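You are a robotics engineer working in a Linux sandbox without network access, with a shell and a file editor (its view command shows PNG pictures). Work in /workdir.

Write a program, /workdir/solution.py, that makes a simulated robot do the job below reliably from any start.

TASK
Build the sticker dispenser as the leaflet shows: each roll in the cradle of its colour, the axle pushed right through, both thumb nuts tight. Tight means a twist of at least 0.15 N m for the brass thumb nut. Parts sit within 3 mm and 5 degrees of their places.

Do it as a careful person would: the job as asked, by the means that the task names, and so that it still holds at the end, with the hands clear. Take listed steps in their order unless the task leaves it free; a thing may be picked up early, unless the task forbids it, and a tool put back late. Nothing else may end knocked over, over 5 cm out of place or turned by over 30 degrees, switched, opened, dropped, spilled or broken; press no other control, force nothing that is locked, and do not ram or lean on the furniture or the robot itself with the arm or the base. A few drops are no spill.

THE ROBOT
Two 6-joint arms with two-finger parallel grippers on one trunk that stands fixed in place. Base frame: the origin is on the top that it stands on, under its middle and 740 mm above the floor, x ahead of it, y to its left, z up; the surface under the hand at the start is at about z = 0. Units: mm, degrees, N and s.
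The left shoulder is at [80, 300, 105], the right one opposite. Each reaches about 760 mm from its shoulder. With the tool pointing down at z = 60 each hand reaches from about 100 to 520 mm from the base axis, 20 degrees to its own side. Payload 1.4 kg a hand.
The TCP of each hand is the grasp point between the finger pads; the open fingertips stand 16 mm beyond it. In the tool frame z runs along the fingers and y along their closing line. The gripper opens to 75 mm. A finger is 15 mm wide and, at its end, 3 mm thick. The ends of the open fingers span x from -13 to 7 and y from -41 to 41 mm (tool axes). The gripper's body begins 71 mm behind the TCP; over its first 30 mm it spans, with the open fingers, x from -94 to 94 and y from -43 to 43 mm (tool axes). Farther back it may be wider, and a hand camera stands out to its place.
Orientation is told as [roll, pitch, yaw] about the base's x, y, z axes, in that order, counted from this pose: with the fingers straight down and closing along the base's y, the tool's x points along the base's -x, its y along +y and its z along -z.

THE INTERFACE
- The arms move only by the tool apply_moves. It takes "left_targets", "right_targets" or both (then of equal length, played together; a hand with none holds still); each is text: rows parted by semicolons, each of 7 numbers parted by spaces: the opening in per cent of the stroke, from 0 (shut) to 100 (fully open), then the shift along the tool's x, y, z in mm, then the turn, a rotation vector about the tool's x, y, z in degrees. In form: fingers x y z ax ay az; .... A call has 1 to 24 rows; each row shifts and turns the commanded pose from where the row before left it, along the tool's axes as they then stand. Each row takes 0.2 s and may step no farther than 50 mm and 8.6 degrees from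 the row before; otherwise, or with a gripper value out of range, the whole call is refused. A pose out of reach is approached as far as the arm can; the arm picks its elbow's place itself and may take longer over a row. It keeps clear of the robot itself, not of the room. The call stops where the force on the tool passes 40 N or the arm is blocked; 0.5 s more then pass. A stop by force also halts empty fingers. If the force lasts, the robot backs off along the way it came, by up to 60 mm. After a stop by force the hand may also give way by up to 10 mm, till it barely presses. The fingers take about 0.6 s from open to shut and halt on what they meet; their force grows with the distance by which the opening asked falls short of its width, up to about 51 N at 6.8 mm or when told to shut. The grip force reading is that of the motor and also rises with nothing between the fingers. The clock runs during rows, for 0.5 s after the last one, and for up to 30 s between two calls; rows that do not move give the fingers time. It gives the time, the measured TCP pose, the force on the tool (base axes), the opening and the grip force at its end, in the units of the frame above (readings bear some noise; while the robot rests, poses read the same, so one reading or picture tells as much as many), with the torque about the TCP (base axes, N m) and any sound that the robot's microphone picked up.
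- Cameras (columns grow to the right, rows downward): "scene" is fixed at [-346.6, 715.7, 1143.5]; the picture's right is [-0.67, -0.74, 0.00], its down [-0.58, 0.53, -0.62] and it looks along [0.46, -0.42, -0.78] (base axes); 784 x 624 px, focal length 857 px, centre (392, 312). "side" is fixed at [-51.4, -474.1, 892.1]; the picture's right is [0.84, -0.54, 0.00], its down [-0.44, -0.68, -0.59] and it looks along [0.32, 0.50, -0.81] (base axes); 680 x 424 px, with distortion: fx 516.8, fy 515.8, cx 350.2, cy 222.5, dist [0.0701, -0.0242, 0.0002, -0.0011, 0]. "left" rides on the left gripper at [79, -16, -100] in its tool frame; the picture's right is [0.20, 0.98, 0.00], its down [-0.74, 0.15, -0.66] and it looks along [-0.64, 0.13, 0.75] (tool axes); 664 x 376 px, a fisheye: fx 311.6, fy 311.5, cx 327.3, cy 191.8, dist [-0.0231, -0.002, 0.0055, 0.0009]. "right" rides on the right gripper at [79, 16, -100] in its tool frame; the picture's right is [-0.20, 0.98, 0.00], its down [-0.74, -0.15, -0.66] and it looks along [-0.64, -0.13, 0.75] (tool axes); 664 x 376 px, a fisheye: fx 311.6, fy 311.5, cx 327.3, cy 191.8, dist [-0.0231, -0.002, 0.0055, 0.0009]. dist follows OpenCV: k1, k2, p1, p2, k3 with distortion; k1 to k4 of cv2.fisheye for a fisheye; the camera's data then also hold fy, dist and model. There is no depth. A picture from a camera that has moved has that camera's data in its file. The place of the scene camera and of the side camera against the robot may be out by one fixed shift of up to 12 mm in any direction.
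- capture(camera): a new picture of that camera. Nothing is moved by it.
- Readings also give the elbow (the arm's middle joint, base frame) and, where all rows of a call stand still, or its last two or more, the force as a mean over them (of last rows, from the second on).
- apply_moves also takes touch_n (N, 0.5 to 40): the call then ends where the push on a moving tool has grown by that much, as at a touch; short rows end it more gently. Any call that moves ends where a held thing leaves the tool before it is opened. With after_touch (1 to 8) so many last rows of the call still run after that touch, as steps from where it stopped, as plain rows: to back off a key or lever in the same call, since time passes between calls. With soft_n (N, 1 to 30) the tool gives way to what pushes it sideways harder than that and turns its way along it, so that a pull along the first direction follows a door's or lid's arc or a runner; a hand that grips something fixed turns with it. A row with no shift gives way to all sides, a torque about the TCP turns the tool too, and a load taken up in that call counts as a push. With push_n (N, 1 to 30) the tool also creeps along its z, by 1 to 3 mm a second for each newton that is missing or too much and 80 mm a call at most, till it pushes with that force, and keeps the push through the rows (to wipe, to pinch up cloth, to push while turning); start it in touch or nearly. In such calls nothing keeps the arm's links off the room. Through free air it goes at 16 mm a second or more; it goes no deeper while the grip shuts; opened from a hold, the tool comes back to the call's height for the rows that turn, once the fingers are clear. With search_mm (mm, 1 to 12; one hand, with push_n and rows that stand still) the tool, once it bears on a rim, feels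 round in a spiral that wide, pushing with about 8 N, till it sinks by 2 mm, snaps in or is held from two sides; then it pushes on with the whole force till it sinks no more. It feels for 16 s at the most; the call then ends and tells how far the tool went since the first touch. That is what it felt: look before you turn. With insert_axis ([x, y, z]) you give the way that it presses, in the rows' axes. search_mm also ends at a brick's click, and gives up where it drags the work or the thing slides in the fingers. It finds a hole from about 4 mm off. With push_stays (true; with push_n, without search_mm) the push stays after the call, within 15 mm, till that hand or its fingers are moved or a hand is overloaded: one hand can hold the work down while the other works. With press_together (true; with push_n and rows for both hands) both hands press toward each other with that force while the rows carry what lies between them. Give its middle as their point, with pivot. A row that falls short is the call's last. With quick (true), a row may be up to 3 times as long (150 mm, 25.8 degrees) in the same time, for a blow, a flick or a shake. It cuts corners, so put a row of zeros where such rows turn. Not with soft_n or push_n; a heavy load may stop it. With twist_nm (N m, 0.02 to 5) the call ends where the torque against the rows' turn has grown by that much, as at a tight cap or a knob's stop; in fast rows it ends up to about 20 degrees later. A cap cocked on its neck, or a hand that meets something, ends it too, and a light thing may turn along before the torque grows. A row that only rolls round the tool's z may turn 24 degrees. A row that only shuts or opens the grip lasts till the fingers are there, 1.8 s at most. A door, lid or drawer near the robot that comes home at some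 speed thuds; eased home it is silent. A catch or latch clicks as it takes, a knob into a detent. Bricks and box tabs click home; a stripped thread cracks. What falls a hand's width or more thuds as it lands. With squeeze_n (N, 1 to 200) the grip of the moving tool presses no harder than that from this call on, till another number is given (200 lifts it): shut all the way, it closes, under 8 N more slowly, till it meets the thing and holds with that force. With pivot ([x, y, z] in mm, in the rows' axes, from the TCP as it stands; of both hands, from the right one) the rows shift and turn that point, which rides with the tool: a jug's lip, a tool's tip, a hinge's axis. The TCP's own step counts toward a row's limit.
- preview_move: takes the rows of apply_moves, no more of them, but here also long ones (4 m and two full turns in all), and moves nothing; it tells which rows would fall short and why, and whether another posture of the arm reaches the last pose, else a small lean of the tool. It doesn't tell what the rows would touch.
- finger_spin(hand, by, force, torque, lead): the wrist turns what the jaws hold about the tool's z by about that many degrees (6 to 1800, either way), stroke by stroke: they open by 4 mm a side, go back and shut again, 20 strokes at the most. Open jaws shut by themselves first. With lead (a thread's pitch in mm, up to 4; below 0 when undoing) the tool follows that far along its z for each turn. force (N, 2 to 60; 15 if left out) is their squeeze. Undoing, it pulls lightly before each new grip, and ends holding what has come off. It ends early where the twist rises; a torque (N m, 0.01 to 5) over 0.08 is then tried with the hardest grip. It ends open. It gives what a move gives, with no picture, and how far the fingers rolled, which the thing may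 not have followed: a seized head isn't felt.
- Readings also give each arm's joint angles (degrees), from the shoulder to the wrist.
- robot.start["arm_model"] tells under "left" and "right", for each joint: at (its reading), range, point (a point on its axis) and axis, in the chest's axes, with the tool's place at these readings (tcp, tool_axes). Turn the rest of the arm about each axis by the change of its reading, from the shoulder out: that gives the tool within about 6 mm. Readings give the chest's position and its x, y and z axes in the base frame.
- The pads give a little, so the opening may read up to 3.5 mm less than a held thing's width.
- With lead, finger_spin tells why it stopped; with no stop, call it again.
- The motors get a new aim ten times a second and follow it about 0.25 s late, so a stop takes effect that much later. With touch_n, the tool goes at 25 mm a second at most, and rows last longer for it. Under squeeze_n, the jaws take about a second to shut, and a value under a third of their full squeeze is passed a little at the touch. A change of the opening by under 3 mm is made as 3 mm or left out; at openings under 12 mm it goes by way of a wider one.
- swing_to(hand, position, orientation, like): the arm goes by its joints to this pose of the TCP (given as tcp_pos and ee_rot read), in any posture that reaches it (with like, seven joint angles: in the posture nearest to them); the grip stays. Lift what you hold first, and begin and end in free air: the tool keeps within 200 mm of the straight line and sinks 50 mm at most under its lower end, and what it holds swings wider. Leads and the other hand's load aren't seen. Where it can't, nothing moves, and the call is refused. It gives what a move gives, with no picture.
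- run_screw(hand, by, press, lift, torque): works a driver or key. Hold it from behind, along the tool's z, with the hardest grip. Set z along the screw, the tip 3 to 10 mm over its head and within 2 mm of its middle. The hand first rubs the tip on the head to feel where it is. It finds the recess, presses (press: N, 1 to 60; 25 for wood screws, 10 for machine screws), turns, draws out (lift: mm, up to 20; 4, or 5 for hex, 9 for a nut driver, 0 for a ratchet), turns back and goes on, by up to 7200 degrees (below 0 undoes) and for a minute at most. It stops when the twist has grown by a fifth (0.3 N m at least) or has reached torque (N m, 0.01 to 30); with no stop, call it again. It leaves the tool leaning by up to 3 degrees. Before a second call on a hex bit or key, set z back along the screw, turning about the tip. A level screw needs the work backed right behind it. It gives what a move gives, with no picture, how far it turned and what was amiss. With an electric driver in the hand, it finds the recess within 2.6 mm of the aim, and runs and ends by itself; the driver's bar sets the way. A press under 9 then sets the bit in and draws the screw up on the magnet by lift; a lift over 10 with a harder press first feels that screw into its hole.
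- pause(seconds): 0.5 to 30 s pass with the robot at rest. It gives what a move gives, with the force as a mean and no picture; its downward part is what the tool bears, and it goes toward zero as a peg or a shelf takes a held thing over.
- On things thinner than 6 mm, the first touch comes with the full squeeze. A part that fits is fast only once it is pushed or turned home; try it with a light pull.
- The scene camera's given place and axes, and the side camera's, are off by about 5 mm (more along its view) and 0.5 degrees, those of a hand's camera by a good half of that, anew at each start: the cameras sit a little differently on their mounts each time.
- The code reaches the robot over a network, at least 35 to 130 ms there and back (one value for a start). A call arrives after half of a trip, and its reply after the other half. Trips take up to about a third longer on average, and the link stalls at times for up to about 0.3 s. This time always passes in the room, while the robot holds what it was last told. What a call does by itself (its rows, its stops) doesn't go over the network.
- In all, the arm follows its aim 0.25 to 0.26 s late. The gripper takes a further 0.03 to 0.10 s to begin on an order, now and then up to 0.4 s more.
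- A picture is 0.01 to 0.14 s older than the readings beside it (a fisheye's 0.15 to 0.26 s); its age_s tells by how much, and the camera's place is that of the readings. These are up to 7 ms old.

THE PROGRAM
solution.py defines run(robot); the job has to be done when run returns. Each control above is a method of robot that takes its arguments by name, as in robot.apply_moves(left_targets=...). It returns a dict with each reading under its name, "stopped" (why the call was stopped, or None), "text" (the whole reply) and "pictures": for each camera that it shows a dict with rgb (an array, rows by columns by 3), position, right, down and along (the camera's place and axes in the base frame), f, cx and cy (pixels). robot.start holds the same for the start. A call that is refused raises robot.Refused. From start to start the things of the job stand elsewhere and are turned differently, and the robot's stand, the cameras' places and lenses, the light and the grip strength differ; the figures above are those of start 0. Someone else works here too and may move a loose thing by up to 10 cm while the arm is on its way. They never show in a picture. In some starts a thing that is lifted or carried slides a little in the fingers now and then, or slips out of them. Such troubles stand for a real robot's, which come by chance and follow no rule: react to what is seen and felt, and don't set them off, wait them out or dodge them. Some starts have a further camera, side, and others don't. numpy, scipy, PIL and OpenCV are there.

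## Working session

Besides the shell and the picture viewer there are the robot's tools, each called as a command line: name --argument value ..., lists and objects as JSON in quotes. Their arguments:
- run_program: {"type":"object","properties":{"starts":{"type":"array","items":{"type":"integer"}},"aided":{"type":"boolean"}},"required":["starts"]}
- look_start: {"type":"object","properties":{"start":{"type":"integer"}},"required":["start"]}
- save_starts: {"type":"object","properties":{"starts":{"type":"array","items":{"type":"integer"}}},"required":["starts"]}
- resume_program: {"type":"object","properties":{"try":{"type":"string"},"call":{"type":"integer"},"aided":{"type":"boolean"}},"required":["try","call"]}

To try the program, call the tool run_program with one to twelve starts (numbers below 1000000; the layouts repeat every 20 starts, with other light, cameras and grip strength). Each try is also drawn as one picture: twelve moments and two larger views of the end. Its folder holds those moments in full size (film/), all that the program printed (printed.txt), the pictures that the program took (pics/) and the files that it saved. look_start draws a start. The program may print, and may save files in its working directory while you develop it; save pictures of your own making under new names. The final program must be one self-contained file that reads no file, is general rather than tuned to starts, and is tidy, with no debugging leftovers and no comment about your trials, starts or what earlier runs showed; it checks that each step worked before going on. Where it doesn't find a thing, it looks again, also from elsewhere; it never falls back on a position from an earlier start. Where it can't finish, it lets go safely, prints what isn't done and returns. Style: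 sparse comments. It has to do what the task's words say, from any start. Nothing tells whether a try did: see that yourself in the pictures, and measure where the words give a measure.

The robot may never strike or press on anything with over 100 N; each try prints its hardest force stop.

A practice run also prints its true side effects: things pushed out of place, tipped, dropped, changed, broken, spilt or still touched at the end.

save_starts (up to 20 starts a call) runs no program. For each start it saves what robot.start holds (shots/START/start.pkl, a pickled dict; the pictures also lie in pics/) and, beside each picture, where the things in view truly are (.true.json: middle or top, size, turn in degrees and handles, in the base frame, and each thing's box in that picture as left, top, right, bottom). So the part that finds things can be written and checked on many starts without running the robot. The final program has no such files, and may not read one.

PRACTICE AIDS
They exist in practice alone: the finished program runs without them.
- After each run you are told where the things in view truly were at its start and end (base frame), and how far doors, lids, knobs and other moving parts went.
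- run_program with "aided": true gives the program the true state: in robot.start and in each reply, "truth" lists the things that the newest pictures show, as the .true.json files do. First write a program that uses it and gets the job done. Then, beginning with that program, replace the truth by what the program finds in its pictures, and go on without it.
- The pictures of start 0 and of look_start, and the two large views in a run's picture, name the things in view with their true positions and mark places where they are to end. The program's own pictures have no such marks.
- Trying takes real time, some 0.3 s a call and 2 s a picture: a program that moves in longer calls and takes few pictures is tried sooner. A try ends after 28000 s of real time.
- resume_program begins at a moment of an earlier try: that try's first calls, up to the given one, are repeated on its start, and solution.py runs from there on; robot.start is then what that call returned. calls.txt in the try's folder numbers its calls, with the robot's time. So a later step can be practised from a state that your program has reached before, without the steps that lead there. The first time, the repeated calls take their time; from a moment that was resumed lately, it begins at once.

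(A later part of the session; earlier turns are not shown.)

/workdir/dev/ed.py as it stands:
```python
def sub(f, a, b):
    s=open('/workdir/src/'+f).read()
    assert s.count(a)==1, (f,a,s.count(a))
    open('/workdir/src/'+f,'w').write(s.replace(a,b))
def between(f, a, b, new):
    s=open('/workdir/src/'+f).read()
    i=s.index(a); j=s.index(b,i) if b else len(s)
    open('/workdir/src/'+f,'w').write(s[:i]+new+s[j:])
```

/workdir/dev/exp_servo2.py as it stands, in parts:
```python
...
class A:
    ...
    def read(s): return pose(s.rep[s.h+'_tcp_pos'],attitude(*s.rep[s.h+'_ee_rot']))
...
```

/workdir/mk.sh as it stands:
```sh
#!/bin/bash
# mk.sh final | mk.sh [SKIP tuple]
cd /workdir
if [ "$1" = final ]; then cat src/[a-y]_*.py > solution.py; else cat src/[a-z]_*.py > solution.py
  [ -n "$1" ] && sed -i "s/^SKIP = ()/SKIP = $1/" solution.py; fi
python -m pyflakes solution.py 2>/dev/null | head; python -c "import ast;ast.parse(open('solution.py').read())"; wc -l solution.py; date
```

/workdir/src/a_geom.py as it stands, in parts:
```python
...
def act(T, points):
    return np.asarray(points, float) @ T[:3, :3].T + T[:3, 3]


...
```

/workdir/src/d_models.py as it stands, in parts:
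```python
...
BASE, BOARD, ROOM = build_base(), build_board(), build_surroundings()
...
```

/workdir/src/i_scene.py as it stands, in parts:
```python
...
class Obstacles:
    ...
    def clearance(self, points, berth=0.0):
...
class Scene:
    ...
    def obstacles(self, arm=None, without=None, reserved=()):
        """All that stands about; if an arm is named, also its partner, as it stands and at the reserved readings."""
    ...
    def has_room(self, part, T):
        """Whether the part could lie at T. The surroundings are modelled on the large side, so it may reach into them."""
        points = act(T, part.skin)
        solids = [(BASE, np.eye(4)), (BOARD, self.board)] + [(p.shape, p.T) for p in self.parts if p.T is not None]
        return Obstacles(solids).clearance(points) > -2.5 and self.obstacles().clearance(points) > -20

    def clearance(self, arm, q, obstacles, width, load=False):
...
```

```bash
cd /workdir; cat src/h_find.py; cat src/g_parts.py
```

```text
# ---------------------------------------------------------------- finding a part in pictures

AREA_X, AREA_Y, SURE, LIKELY = (-330, 290), (-475, 520), 0.48, 0.33


def floors(place, within):
    """The levels that a thing near this place may rest on."""
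    inside = min(place[0] - BOARD_X[0], BOARD_X[1] - place[0], BOARD_Y[1] - abs(place[1]))
    return [BOARD_TOP] * int(inside > -within) + [0.0] * int(inside < within) + [SLOT_FLOOR, 30.0] * int(on_base(place, within))


def colour_leads(part, views, level, count):
    """Places at this level where the views agree on the part's colour, the best first."""
    xs, ys = np.arange(*AREA_X, 3.0), np.arange(*AREA_Y, 3.0)
    grid = np.stack(np.meshgrid(xs, ys, [level], indexing='ij'), -1)[:, :, 0]
    total, seen = 0, 0
    for view in views:
        if level not in view.open:
            coarse = view.shows(grid[::3, ::3].reshape(-1, 3)).reshape(grid[::3, ::3].shape[:2])
            pixels = view.pixels(grid)
            view.open[level] = pixels, np.kron(coarse, np.ones((3, 3)))[:len(xs), :len(ys)] * view.inside(pixels)
        pixels, shown = view.open[level]
        total += np.sqrt(cv2.GaussianBlur(view.colours(pixels, view.tint(part.colour)) * shown, (0, 0), part.size / 6))
        seen += np.sqrt(cv2.GaussianBlur(shown, (0, 0), part.size / 6))
    glow, leads = total / (seen + 0.5), []
    while len(leads) < count and glow.max() > 0.25:
        leads.append(grid[np.unravel_index(glow.argmax(), glow.shape)])
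        glow[norm(grid - leads[-1]) < 1.6 * part.size + 10] = 0
    return leads


def rating(part, views, fit, expected=False):
    """How well a fit bears out that the part is there, from 0 to 1. Where it is expected, a washed-out colour will do."""
    edges = fit.share * fit.count / (fit.count + 8)
    if part.colour is None:
        return edges
    colour = min(1, coloured(views, part.shape, fit.T[None], part.colour)[0] / 0.55)
    return edges * (0.75 + 0.25 * colour if expected or isinstance(part, Axle) else colour)


def match(part, views, place, span, rests, heights=(0,), expected=False):
    """The best rated pose of the part near a place, and its rating."""
    step = 3.0 if span < 20 else 4.0
    offsets = np.arange(-span, span + 1, step)
    shifts = np.vstack([(0, 0, 0), box(offsets, offsets, heights)])
    views = [view for view in views if view.inside(view.pixels(place), -20)]
    guesses = []
    for level, (R, height) in itertools.product(floors(place, span + 10), rests):
        poses = poses_of((*(place - R @ part.mark)[:2], level + height) + shifts, R)
        merit = search(views, part.shape, poses, 2, 70)
        if part.colour:
            merit *= 0.2 + coloured(views, part.shape, poses, part.colour)
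        guesses.append((merit.max(), poses[merit.argmax()]))
    best = (0.0, None)
    for _, T in sorted(guesses, key=lambda guess: -guess[0])[:4] if views else ():
        fit = align(views, part.shape, T, (4, 4, 2, 5, 5, 8), pose(T[:3, 3]), (5, 4, 3, 2, 2))
        best = max(best, (rating(part, views, fit, expected), fit.T), key=lambda found: found[0])
    return best


def trace(bar, views, about):
    """Finds the bar, however it lies, as a line of places that have its colour in the last two views."""
    cloud = about * (1, 1, 0) + box(np.arange(-180, 181, 3), np.arange(-180, 181, 3), np.arange(3, 60, 4))
    for view in views[-2:]:
        cloud = cloud[view.colours(view.pixels(cloud), view.tint(bar.colour)) > 0.5]
        cloud = cloud[view.shows(cloud)]
    best, dice = (0.0, None), np.random.default_rng(0)
    for _ in range(3):
        if len(cloud) < 30 or not views or best[0] > 1.3 * SURE:
            break
        on_line = max((off_segment(cloud, *dice.choice(cloud, 2, replace=False)) < 11 for _ in range(200)), key=np.sum)
        middle = cloud[on_line].mean(0)
        along = np.linalg.svd(cloud[on_line] - middle, full_matrices=False)[2][0]
        side = unit(np.cross(along, Z))
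        flat = pose(middle, np.c_[side, along, np.cross(side, along)])
        for roll, odds in ((0, 1), (90, 0.95), (30, 0.8), (60, 0.8), (120, 0.8), (150, 0.8)):
            T = flat @ pose(R=turn(Y * roll))
            for spans in ((6, 0, 9, 3, 0, 2), (0, 90, 0, 0, 0, 0), (3, 6, 3, 1, 0, 1), (0, 30, 0, 0, 0, 0)):
                poses = around(T, T @ pose(R=turn(-Y * roll)), spans, (1.5, 1.5, 1.5, 1, 1, 1))
                T = poses[search(views, bar.shape, poses, 1.2, 150).argmax()]
                fit = align(views, bar.shape, T, (3, 4, 3, 2, 4, 2), T, (3, 2, 2))
                T = fit.T
            best = max(best, (odds * rating(bar, views, fit), fit.T), key=lambda found: found[0])
        cloud = cloud[~on_line]
    return best


def detect(part, views, has_room, about):
    """Looks for the part by its colour, or tile by tile about a place; gives the rating and the pose."""
    if isinstance(part, Bar):
        return trace(part, views, about)
    if part.colour:
        leads = [(lead, part.size / 2 + 6) for lead in colour_leads(part, views, 6 + 1.2 * part.size, 7)]
    else:
        leads = [(about + shift, 28) for shift in sorted(box((-60, 0, 60), (-60, 0, 60), [0]), key=norm)]
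    best = (0.0, None)
    for askew in (False, True):
        for place, span in leads:
            if best[0] < 1.3 * SURE and (part.askew or not askew):
                rests, heights = (part.askew, (0, 6, 12)) if askew else (part.rests, (0,))
                merit, T = match(part, views, place, span, rests, heights)
                if T is not None and merit > best[0] + 0.05 * askew and has_room(part, T):
                    best = merit, T
    return best


# ---------------------------------------------------------------- the parts and the ways to hold them

OVER = pose(R=turn(180 * X))


class Grip:
    """A tool pose in a part's frame, with the point `at` between the pads, `depth` short of the fingertips."""

    def __init__(self, R, at, depth, width, wide, loose, cost=0.0):
        self.T = pose(np.asarray(at) - R @ (0, 0, 15.3 - depth), R)
        self.depth, self.width, self.wide, self.loose, self.cost = depth, width, wide, loose, cost

    def at(self, T):
        other = copy.copy(self)
        other.T = T
        return other


def spins(axis, step, flip=None):
    turns = turn(np.outer(np.arange(0, 360, step), axis))
    return poses_of((0, 0, 0), turns if flip is None else np.vstack([turns, turns @ turn(180 * flip)]))


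def across(lean, yaw=90):
    """Fingers closing along x, leaning along y."""
    return turn(X * lean) @ attitude(0, 0, yaw)


def lying(tilt, height, step, last=180):
    """Ways to rest on a level top: tilted about x, turned about the vertical, the middle so high above it."""
    return [(turn(Z * yaw) @ turn(X * tilt), height) for yaw in range(0, last, step)]


class Part:
    """T is the pose where the part rests, or None while it is unknown or in a hand; last is where it was last known to rest."""
    axis, colour, squeeze, rests, askew, pinches, slips = None, None, 200, (), (), (), (0, -0.7, 0.7, -1.4, 1.4)
    mark, pivot, tolerance, play = np.zeros(3), np.zeros(3), (2.4, 4.5), np.ones(3)

    def __init__(self, name, near, goal, colour=None):
        self.name, self.near, self.goal, self.colour = name, np.asarray(near, float), goal, colour or self.colour
        self.shape = copy.copy(self.shape)
        self.T = self.last = self.grip_width = None

    def nearest_twin(self, T, like):
        """Of the poses that look the same as T, the one that is turned most like another."""
        twins = T @ self.twins
        T = twins[np.einsum('kij,ij->k', twins[:, :3, :3], like[:3, :3]).argmax()]
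        if self.axis is not None:
            T = T @ pose(R=turn(self.axis * (turn_of(T[:3, :3].T @ like[:3, :3]) @ self.axis)))
        return T

    def off(self, T, goal):
        T = self.nearest_twin(T, goal)
        return norm((act(T, self.mark) - act(goal, self.mark)) * self.play), norm(gap(goal, T)[3:])

    def in_row(self, T):
        return bool(self.pinches) and all(np.less(self.off(T, self.goal), (4.5, 10))) and abs(T - self.goal)[2, 3] < 1.5

    def at_rest(self, T):
        return T

    def home(self):
        return self.T is not None and all(np.less(self.off(self.T, self.goal), self.tolerance))


class Plate(Part):
    shape, skin, twins, size = PLATE, PLATE.skin(6), spins(Z, 180), 3
    rests, tolerance = lying(90, 1.5, 10, 360) + lying(0, 24, 10), (2.2, 3.2)
    pivot, give = -20 * Z, (0.7, 0.4, 0.3, 5, 0.3, 0.5)
    pinches = [Grip(attitude(0, lean, 0), (36.5 - lean / 10, 0, lean / 10 - 6), 5, 3, 22, 22) for lean in (0, 10, 20, 30)]
    grips = [Grip(attitude(0, lean, 0), (0, 0, 13), depth, 3, 22, 16, (11 - depth) / 3)
             for lean in range(-50, 51, 10) for depth in (11, 5)]


class Roll(Part):
    shape, skin, twins, size, axis, squeeze = ROLL, ROLL.skin(7), spins(Y, 15, Z), 22, Y, 25
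    rests, tolerance, play = lying(0, 27.5, 15) + lying(90, 11, 180), (2.1, 3.5), np.array([0.6, 1, 0.6])
    give, pinches = (1, 2.5, 0.7, 2, 0.3, 2), [Grip(DOWN, (0, 0, 27.5), 8, 22, 32.5, 32.5)]
    askew = lying(20, 29, 20, 360) + lying(45, 27, 30, 360) + lying(70, 20, 60, 360)
    grips = [Grip(across(lean), across(lean) @ (0.5 + depth / 4, 0, 0), depth, 55, 73, 64, (17 - depth) / 5)
             for lean in range(-60, 61, 10) for depth in (17, 14, 11, 7)]
    grips += [Grip(DOWN, (0, 0, 20), 12, 22, 38, 29, 4.0)]


class Axle(Part):
    shape, skin, twins, size, axis, colour = AXLE, AXLE.skin(7), spins(Y, 10), 8, Y, 'red'
    rests, mark, tip, give, slack = lying(-1.5, 7, 4, 360), -112 * Y, 123 * Y, (1, 5, 0.8, 0.3, 0.1, 0.4), 1.6
    slips = np.arange(1.4, -8, -0.7)
    grips = [Grip(across(lean, yaw), (0, y, 0), depth, 19.6, 36, 32, abs(y + 112) / 6 + (12 - depth) / 4)
             for lean in range(-50, 51, 10) for yaw in (90, -90) for y in (-112, -115) for depth in (12, 8)]
    grips += [Grip(across(lean, yaw), (0, -15, 0), depth, 7.7, 26, 22, (13 - depth) / 5)
              for lean in range(-40, 41, 20) for yaw in (90, -90) for depth in (13, 6)]

    def knob_on_line(self, T):
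        x, y, z = act(T, self.mark)
        return SLOTS[0] - 235 < y < SLOTS[0] and np.hypot(x, z - AXLE_LEVEL) < 12

    def in_row(self, T):
        if T is None:
            return False
        x, y, z = act(T, self.tip)
        return self.knob_on_line(T) or SLOTS[0] - 3 < y < SLOTS[-1] + 40 and np.hypot(x, z - AXLE_LEVEL) < 16 and T[1, 1] > 0.98

    def at_rest(self, T):
        """Only the plates can hold the knob on the row's line, and they hide the shaft."""
        return pose(act(T, self.mark) - self.mark, self.nearest_twin(self.goal, T)[:3, :3]) if self.knob_on_line(T) else T

    def home(self):
        """The first plate, if it stands upright, keeps the knob from going too far."""
        return self.in_row(self.T) and (self.T - self.goal)[1, 3] > -self.slack


class Bar(Part):
    shape, skin, twins, colour = BAR, BAR.skin(7), spins(Z, 180, Y), 'steel'
    grips = [Grip(across(lean), (0, y, 0), depth, 20, 38, 28, abs(y) / 40 + (12 - depth) / 5)
             for lean in range(-40, 41, 10) for y in (0, -30, 30) for depth in (12, 2)]
    grips += [Grip(turn(Y * 90) @ across(lean), (0, 0, 0), 2, 4.6, 24, 22, 1.0) for lean in range(-40, 41, 10)]


class Nut(Part):
    """Its two faces look alike, but the thread takes only one way up; z is the face that is thought to belong on top."""
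    shape, skin, twins, size, axis, colour, squeeze = NUT, NUT.skin(4), spins(Z, 15), 12, Z, 'brass', 25
    rests, tolerance = lying(0, 6, 180) + lying(90, 11, 20), (2.8, 8.0)
    strokes, tight, loose = 0, False, False
    askew = lying(20, 9, 45, 360) + lying(45, 12, 30, 360) + lying(70, 12, 30, 360)
    grips = [Grip(attitude(0, lean, 0), (0, 0, 0), 4.5 - abs(lean) / 15, 22, 40, 34) for lean in range(-50, 51, 10)]
    grips += [Grip(attitude(0, lean, 0), (0, 0, 0), 5, 22, 38, 32, 2.0) for lean in (-90, -80, -65, 65, 80)]
    grips += [Grip(attitude(0, lean, 0), attitude(0, lean, 0) @ (4, 0, 0), 0.5, 22, 38, 32, 2.0) for lean in (-55, -45)]
    grips += [Grip(attitude(0, lean, 0), (0, 0, 0), -abs(lean) / 30, 22, 32, 30, 2.5) for lean in range(-45, 46, 15)]
    grips += [Grip(attitude(0, lean, 0), (0, 0, 0), 2.5, 22, 30, 29, 3.5) for lean in (-90, -80, -65, 65, 80)]
    grips += [grip.at(OVER @ grip.T) for grip in grips]

    def nearest_twin(self, T, like):
        return super().nearest_twin(T @ OVER if T[:3, 2] @ like[:3, 2] < -0.3 else T, like)

    def height(self):
        return (self.T - self.goal)[2, 3]

    def started(self):
        if self.T is None or self.loose:
            return False
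        return norm((self.T - self.goal)[:2, 3]) < 7 and -4 < self.height() < 12 and abs(self.T[2, 2]) > 0.88

    def home(self):
        return self.tight and super().home()
```

```bash
cd /workdir; cat src/d_models.py; cat src/z_dev.py
```

```text
# ---------------------------------------------------------------- shapes
# Places are in the kit's frame: origin under the middle of the cradles, y along the axle, z up from the table.

BOARD_TOP, SLOT_FLOOR, WEDGE_TOP, AXLE_LEVEL, SHOULDER_TOP, STUD_TOP = 12.0, 22.0, 37.0, 57.5, 37.8, 51.8
BOARD_X, BOARD_Y, BASE_X, BASE_Y = (-139.5, 178.5), (-439.5, 439.5), (-75.6, 49.5), (-129.6, 129.6)
SLOTS = 33.0 * np.arange(-3, 4)
CRADLES = dict(zip(('orange', 'red', 'blue', 'green', 'yellow', 'purple'), 33.0 * (np.arange(6) - 2.5)))
STUDS = np.array([(-62.0, -114.0), (-62.0, 114.0)])
RACK = [np.array([60.0, 176.0 + 39 * k, 36.0]) for k in range(7)]
AXLE_REST, BAR_REST = (130.0, 0.0, 27.5), (-80.0, 295.0, 26.6)
PEGS = [(-100.0, -260.0), (-100.0, -340.0)]
CHOCKS = list(itertools.product((-15.0, 95.0), (-215.0, -300.0, -385.0)))
KNUCKLE = -10.4


def on_base(place, within=0.0):
    return BASE_X[0] - within < place[0] < BASE_X[1] + within and abs(place[1]) < BASE_Y[1] + within


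def mirrored(outline, middle=0.0):
    return [[(middle + s * x, z) for x, z in outline] for s in (1, -1)]


def build_base():
    """The base's lower edges are left out, since its shadow blurs them."""
    base = Shape().solid(box(BASE_X, BASE_Y, (BOARD_TOP, 21.6)), DARK, 2).solid(box((-46, 46), (-113, 113), (19, 29.6)))
    base.rows = [row for row in base.rows if base.corners[list(row[:2]), 2].max() > BOARD_TOP]
    for y in CRADLES.values():
        for outline in mirrored([(9.8, 29.85), (25.9, 30.1), (25.9, 36.9), (19.4, 36.8)]):
            base.solid(prism(outline, (y - 11, y + 11)), VIVID, 2)
    for x, y in STUDS:
        base.solid(lathe((x, y, 0), Z, [(21.6, 7), (SHOULDER_TOP, 7)], 24), PLAIN, 1.5, True)
        base.solid(lathe((x, y, 0), Z, [(SHOULDER_TOP - 1, 3), (49.6, 3), (STUD_TOP, 2)], 16), PLAIN, 1)
    return base.done()


def build_board():
    board = Shape().solid(box(BOARD_X, BOARD_Y, (BOARD_TOP - 0.3, BOARD_TOP)), PLAIN, 6, hides=False)
    for x, y in CHOCKS:
        for outline in mirrored([(10, 12), (25.5, 12), (25.5, 19.3), (19.4, 18.5)], x):
            board.solid(prism(outline, (y - 10.8, y + 10.8)), VIVID, 3)
    for x in (35, 85):
        board.solid(box((x - 4.8, x + 4.8), (162, 424), (BOARD_TOP, 22)), VIVID, 3)
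    for y in (-60, 80):
        for outline in mirrored([(0, 12), (16, 12), (16, 29.2), (5.3, 29.2), (0, 22)], 130):
            board.solid(prism(outline, (y - 4.85, y + 4.85)), VIVID, 2)
    for y in (220, 370):
        board.solid(box((-99.6, -60.4), (y - 4.5, y + 4.5), (BOARD_TOP, 24.2)), VIVID, 2)
    return board.done()


def build_surroundings():
    """The table and the board, both a little low so that fingers may skim them; pegs, leaflet, tray, wall and shelves."""
    room = Shape().solid(box((-900, 900), (-1200, 1200), (-50, -3))).solid(box(BOARD_X, BOARD_Y, (-3, BOARD_TOP - 3)))
    for x, y in PEGS:
        room.solid(lathe((x, y, 0), Z, [(BOARD_TOP - 3, 2.3), (20, 2.3)], 8))
    room.solid(prism([(183, 0), (235, 290), (330, 290), (330, 0)], (-225, 225)))
    room.solid(box((-900, 900), (-790, -655), (0, 1200))).solid(box((400, 900), (-690, 700), (0, 1200)))
    return room.solid(box((-185, 200), (-680, -463), (0, 62))).done()


def build_plate():
    outline = sum(mirrored([(38, -24), (40, -20.6), (40, -8.3), (16, 24)]), [])
    plate = Shape().solid(prism(outline, (-1.5, 1.5)), PLAIN, 2, True)
    for s in (1, -1):
        plate.rim(ring((0, 1.5 * s, 11.5), Y, 4.9, 16), s * Y, PLAIN)
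        for x, z, facing in ((16, 24, (0.45, 0, 0.9)), (40, -8.3, (0.95, 0, 0.3))):
            plate.rim(np.linspace((s * x, -0.7, z), (s * x, 0.7, z), 6), np.multiply(facing, (s, 1, 1)), PLAIN)
    return plate.done()


def build_roll():
    roll = Shape().solid(lathe((0, 0, 0), Y, [(-11, 27.85), (11, 27.85)], 48), PLAIN, 3, True)
    for s in (1, -1):
        roll.rim(ring((0, 11 * s, 0), Y, 12.7, 20), s * Y, PLAIN)
        roll.paint(lathe((0, 11 * s, 0), Y, [(0, 17), (0, 24)], 16), s * Y)
    return roll.paint(ring((0, 0, 0), Y, 27.85), ring((0, 0, 0), Y, 1)).done()


def build_axle():
    axle = Shape().solid(lathe((0, 0, 0), Y, [(-103, 3.85), (116.5, 3.85), (123, 1.6)], 16), PLAIN, 2)
    axle.solid(lathe((0, 0, 0), Y, [(-122.3, 9.8), (-101.6, 9.8)], 32), VIVID, 1.5)
    for y in (-118, -112, -106):
        axle.paint(ring((0, y, 0), Y, 9.8, 20), ring((0, 0, 0), Y, 1, 20))
    return axle.done()


def build_bar():
    bar = Shape().solid(box((-10, 10), (-126, 126), (-2.3, 2.3)), PLAIN, 2.5, True)
    for y, s in itertools.product((-114, 114), (1, -1)):
        bar.rim(ring((0, y, 2.3 * s), Z, 3.55, 20), s * Z, PLAIN)
    for side in (10 * X, -10 * X, 2.3 * Z, -2.3 * Z):
        bar.paint(side + np.outer(range(-105, 106, 15), Y), side)
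    return bar.done()


def build_nut():
    nut = Shape().solid(lathe((0, 0, 0), Z, [(-6, 11), (6, 11)], 40), PLAIN, 1.5, True)
    for s in (1, -1):
        nut.rim(ring((0, 0, 6 * s), Z, 3, 12), s * Z, PLAIN)
        nut.paint(lathe((0, 0, 6 * s), Z, [(0, 6), (0, 9)], 12), s * Z)
    return nut.paint(ring((0, 0, 0), Z, 11, 24), ring((0, 0, 0), Z, 1, 24)).done()


def build_finger(way, near):
    """A finger whose pad lies in y = 0; the one on the camera's side has a thicker root."""
    tip = [(6.2, 0, 15.3), (-4.6, 0, 15.3), (6.2, 2.9, 15.3), (-4.6, 2, 15.3), (-18.5, 0.3, 1.4)]
    middle = [(6, 0.6, KNUCKLE), (-27.5, 0.6, KNUCKLE), (6, 7.5, KNUCKLE), (-27.5, 5, KNUCKLE)]
    root = [(8.9, 3.8, -56), (-69, 3.8, -56), (8.9, 26.2, -62) if near else (8.9, 21.6, -53.4), (-69, 15, -56)]
    finger = Shape().solid(np.array(tip + middle) * [1, way, 1], DARK, 1).solid(np.array(middle + root) * [1, way, 1], DARK, 1.5)
    return finger.solid(box((-60, 10), (2 * way, 24 * way), (-75, -60 if near else -55))).done()


BASE, BOARD, ROOM = build_base(), build_board(), build_surroundings()
PALM = Shape().solid(box((-94, 10), (-46, 46), (-101, -68))).solid(lathe((-44, 0, 0), Z, [(-190, 36), (-101, 36)], 10)).done()
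HEEL = np.array([(x, y, z) for x, z in ((-50, -33), (-60, -41), (-70, -46), (-81, -50), (-92, -52.5), (-92, -64)) for y in (1, 9, 17)])
CAMERA_BODY = Shape().solid(prism([(0, -101), (0, -125), (80, -135), (104, -108), (88, -86), (55, -90)], (-40, 40))).done()
PLATE, ROLL, AXLE, BAR, NUT = build_plate(), build_roll(), build_axle(), build_bar(), build_nut()


# ---- dev instrumentation (not in the final file)
import pickle, time, traceback, sys
np.set_printoptions(precision=2, suppress=True, linewidth=200)
LOG, CALLS = [], []
STATE = dict(n=0, job=None)
def _t():
    j = STATE['job']
    return max(a.reply['time_s'] for a in j.arms) if j else 0
def _items(job, view):
    return [(p.name, type(p).__name__, T) for p in job.parts for shape, T, m in view.blockers if shape is p.shape]
def wrap(cls, name, after):
    f = getattr(cls, name)
    def g(self, *a, **k):
        r = f(self, *a, **k)
        after(self, r, *a, **k)
        return r
    setattr(cls, name, g)
def _snap(job, v, arm):
    STATE['job'] = job; STATE['n'] += 1; v.n = STATE['n']; v.T0 = v.tool; job.last = v
    v.rec = dict(n=v.n, side=arm.side, rgb=v.raw, lens=v.lens, T=v.T, tool=v.tool, width=arm.width, q=arm.q, items=_items(job, v), fits=[], t=_t(), mount=arm.mount,
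                 partner=(job.other(arm).T, job.other(arm).width), balance=v.balance)
    v.rec['call'] = job.robot.n
    if not LOG and BOOT: v.rec.update(boot=STATE['boot'], arms=BOOT['arms'])
    LOG.append(v.rec)
_vi = View.__init__
def _vinit(self, picture):
    _vi(self, picture); self.raw = picture['rgb']
View.__init__ = _vinit
wrap(Scene, 'snap', _snap)
def _loc(job, f, v, arm, guess=None):
    v.rec.update(board=job.board, T=v.T, tool=v.tool, items=_items(job, v), mount=arm.mount, balance=v.balance)
    print(f'[{_t():.0f}] pic {v.n} {arm.side} kit {f.share:.2f}/{f.count:.0f}', gap(v.T0, v.tool), '' if v.located else 'NOT LOCATED')
wrap(Scene, 'localise', _loc)
wrap(Belief, 'unsettle', lambda b, r, *a: print('  BASE SLID', a))
wrap(Belief, 'loosen', lambda b, r, *a: print('  LOOSEN', a))
wrap(Scene, 'calibrate_camera', lambda j, f, arm, v: print('  mount', arm.side, f'{f.share:.2f}', arm.mount[:3, 3]))
_align = align
def align(views, shape, *a, **k):
    STATE['fit'] = _align(views, shape, *a, **k); return STATE['fit']
_fh = Job.fit_held
def _held(job, arm, views):
    p = arm.part; h0 = arm.hold; T = _fh(job, arm, views)
    f = _align(views, p.shape, T, (.05,) * 6, None, (2,))
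    for v in views: v.rec['fits'].append((p.name, type(p).__name__, T))
    print(f'  held {p.name} {f.share:.2f}/{f.count:.0f} v{len(views)}', 'sure' if arm.sure else 'UNSURE', 'at', gap(p.nearest_twin(p.goal, T), T).round(1), 'hold', arm.hold[:3, 3].round(1), 'chg', gap(h0, arm.hold)[[0, 2, 4]].round(1))
    return T
Job.fit_held = _held
def _refit(job, ok, p, views, *a, **k):
    f = STATE['fit']
    for v in views: v.rec['fits'].append((p.name, type(p).__name__, p.T if ok else f.T))
    print(f'  refit {p.name} {"ok" if ok else "FAILED"} {rating(p, views, f, True):.2f} n{f.count:.0f}', *((p.T[:3, 3].round(1), 'off %.1f mm %.1f deg' % p.off(p.T, p.goal)) if ok else ()))
wrap(Job, 'refit', _refit)
_detect = detect
def detect(p, views, *a):
    t = time.process_time(); m, T = _detect(p, views, *a)
    print(f'  detect {p.name} {m:.2f}', [v.n for v in views], *((T[:3, 3].round(1), 'y', T[:3, 1], 'z', T[:3, 2]) if T is not None else ()), f'{time.process_time() - t:.0f}s')
    return m, T
_gauge = Job.gauge
def _g(job, p, views):
    ok = _gauge(job, p, views); f = _align(views, p.shape, p.T if ok else p.goal, (.05,) * 6, None, (2,))
    for v in views: v.rec['fits'].append((p.name, type(p).__name__, f.T))
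    print(f'  gauge {p.name} {"ok" if ok else "FAILED"} {f.share:.2f}/{f.count:.0f}', gap(p.goal, f.T).round(1)); return ok
Job.gauge = _g
_pinch = Job.pinch
def _p(job, p):
    print('PINCH', p.name); _pinch(job, p)
Job.pinch = _p
wrap(Arm, 'preview', lambda a, t, qs: 'short' in t and print('    preview', a.side, len(qs), t[:160].replace('\n', ' ')))
wrap(Job, 'study', lambda j, ok, p, T, *a: print('  study', p.name, ok, p.T[:3, 3] if ok else ''))
wrap(Job, 'watch', lambda j, ok, *a: print('  watch', ok))
_note = Arm.note
def _n(self, reply):
    _note(self, reply)
    heard = [l for l in reply.get('text', '').split('\n') if l and not l.startswith(('left_', 'right_', 'chest', 'time_s', 'left joints allow', 'right joints allow', 'stops so far', 'head pan'))]
    if reply.get('stopped') or heard: print('    REPLY', reply.get('stopped'), heard)
    if hasattr(self, 'command'): CALLS.append(dict(side=self.side, t=reply['time_s'], cmd=joints(self.side, self.command), q=self.q, gap=gap(self.command, self.reading), droop=self.droop.copy(), heading=self.heading.copy(), part=self.part and self.part.name, F=reply[self.side + '_contact_force'], ja=reply[self.side + '_joint angles'], by=sys._getframe(3).f_code.co_name))
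Arm.note = _n
_shake = Arm.shake
def _sh(self, T, *a, **k):
    b = gap(T, self.T); r = _shake(self, T, *a, **k); print('    shake', b.round(1), '->', gap(T, self.T).round(1)); return r
Arm.shake = _sh
wrap(Arm, 'line', lambda s, r, T, *a, **k: print('    line err', gap(T, s.T).round(1), 'F', s.reply[s.side + '_contact_force']))
wrap(Arm, 'set_opening', lambda s, r, w, **k: print('    opening', w, '->', s.width, s.reply[s.side + '_grasp_force']))
wrap(Scene, 'travel', lambda j, r, arm, q, *a, **k: print(f'  [{arm.reply["time_s"]:.0f}] travel', arm.side, q.round(0), 'err', gap(j.belief.frames(arm.side, q)[-1], arm.T).round(1)))
_plan = plan
def plan(scene, part, *a, **k):
    t = time.process_time(); m = _plan(scene, part, *a, **k)
    print('PLAN', part.name, m.arm.side, f'cost {m.cost:.1f}', 'final' if m.final else f'via {m.end[:3, 3]}', 'w', m.grip.width, 'z', (m.start @ m.grip.T)[:3, 2], (m.end @ m.grip.T)[:3, 2], f'{time.process_time() - t:.1f}s')
    return m
_work = Job.work
def _w(self):
    try: _work(self)
    except Exception as e:
        if not isinstance(e, Trouble): traceback.print_exc(file=sys.stdout)
        raise
Job.work = _w
_run = run
SKIP = ()
_install = Job.install
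def _inst(self, part):
    if not any(k in part.name for k in SKIP): _install(self, part)
Job.install = _inst
_review = Job.review
def _rev(self, parts):
    _review(self, parts); print('REVIEW wrong:', [p.name for p in parts if not p.home()]); truth(self, 'review')
Job.review = _rev
_strain = Job.strain
def _st(arm, poses, idle):
    r = _strain(arm, poses, idle); print('STRAIN', arm.side, f'z {poses[0][2, 3] - 14:.1f} idle {idle:.2f} most {r:.2f} turned {norm(gap(poses[0], arm.T)[3:]):.0f}'); return r
Job.strain = staticmethod(_st)
wrap(Arm, 'drive', lambda s, r, qs, **k: k.get('twist_nm') and print('WIND', s.side, r, f'z {s.T[2, 3] - 14:.1f}', s.reply[s.side + '_wrist_torque'][2]))
BOOT, CALL0, experiment = None, 0, None
class Proxy:
    def __init__(self, robot): self._r, self.n, self.start, self.Refused = robot, CALL0, dict(robot.start), robot.Refused
    def __getattr__(self, name):
        f = getattr(self._r, name)
        def g(**k):
            self.n += 1
            return f(**k)
        return g
def truth(job, label=''):
    if not job.robot.start.get('truth'): return
    r = job.robot.capture(camera='scene')
    things = sorted(r['truth'], key=lambda t: t['centre'][1])
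    o = (inv(job.belief.base()) @ job.board)[:2, 3]
    o = [min(v, key=lambda a: abs(a - c)) for v, c in zip(((280, 330), range(-70, 181, 50)), o)]
    print('TRUTH', label, o)
    for kind, unit_ in (('plate', 0), ('roll', 16.5), ('axle', 0)):
        print('   ', kind, *[f"{t['centre'][0] - o[0]:.0f},{(t['centre'][1] - o[1] - unit_ + 16.5) % 33 - 16.5:.1f},{t['centre'][2]:.0f}/{t.get('tilt')}" for t in things if kind in t['name']], sep='  ')
_survey = Job.survey
def _sv(self):
    if not BOOT: return _survey(self)
    b = self.belief; b.kit, b.x, b.P, self.board = BOOT['kit'], BOOT['x'], BOOT['P'], BOOT['board']
    STATE['job'] = self; STATE['boot'] = (b.kit, b.x.copy(), b.P.copy())
    for arm in self.arms:
        arm.mount, arm.balance = BOOT['arms'][arm.side]['mount'], BOOT['arms'][arm.side]['balance']
    for p in self.parts:
        if p.name in BOOT['parts']: self.record(p, BOOT['parts'][p.name])
    if experiment:
        experiment(self); raise Trouble('experiment over')
Job.survey = _sv
def run(robot):
    t = time.time()
    robot = Proxy(robot)
    if BOOT:
        robot.start['pictures'] = {s: {**a['lens'], 'rgb': np.zeros((376, 664, 3), 'u1')} for s, a in BOOT['arms'].items()}
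    try:
        _run(robot)
        print('END', f'{_t():.0f}')
    except Exception:
        traceback.print_exc(file=sys.stdout)
    finally:
        j = STATE['job']
        if j: print('kit', inv(j.belief.base())[:3, 3])
        print(f'real {time.time() - t:.0f}s cpu {time.process_time():.0f}s pics {STATE["n"]}')
        for r in LOG: r['rgb'] = cv2.imencode('.png', r['rgb'])[1]
        pickle.dump(LOG, open('log.pkl', 'wb')); pickle.dump(CALLS, open('calls.pkl', 'wb'))
        print(' ' * 3000)
```

```bash
cd /workdir; python - <<'E'
exec(open('dev/ed.py').read())
sub('i_scene.py','''        points = act(T, part.skin)
        solids = [(BASE, np.eye(4)), (BOARD, self.board)] + [(p.shape, p.T) for p in self.parts if p.T is not None]
        return Obstacles(solids).clearance(points) > -2.5 and self.obstacles().clearance(points) > -20
''','''        skin, core = act(T, part.skin), act(T, part.skin / 3)
        others = [(p.shape, p.T) for p in self.parts if p.T is not None]
        kit = Obstacles([(BASE, np.eye(4)), (BOARD, self.board), *others])
        return min(kit.clearance(skin), Obstacles(others).clearance(core)) > -2.5 and self.obstacles().clearance(skin) > -20
''')
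E
./mk.sh; rm -rf v/src_bak_033; cp -r src v/src_bak_033
```

```text
2336 solution.py
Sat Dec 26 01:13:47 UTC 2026
```

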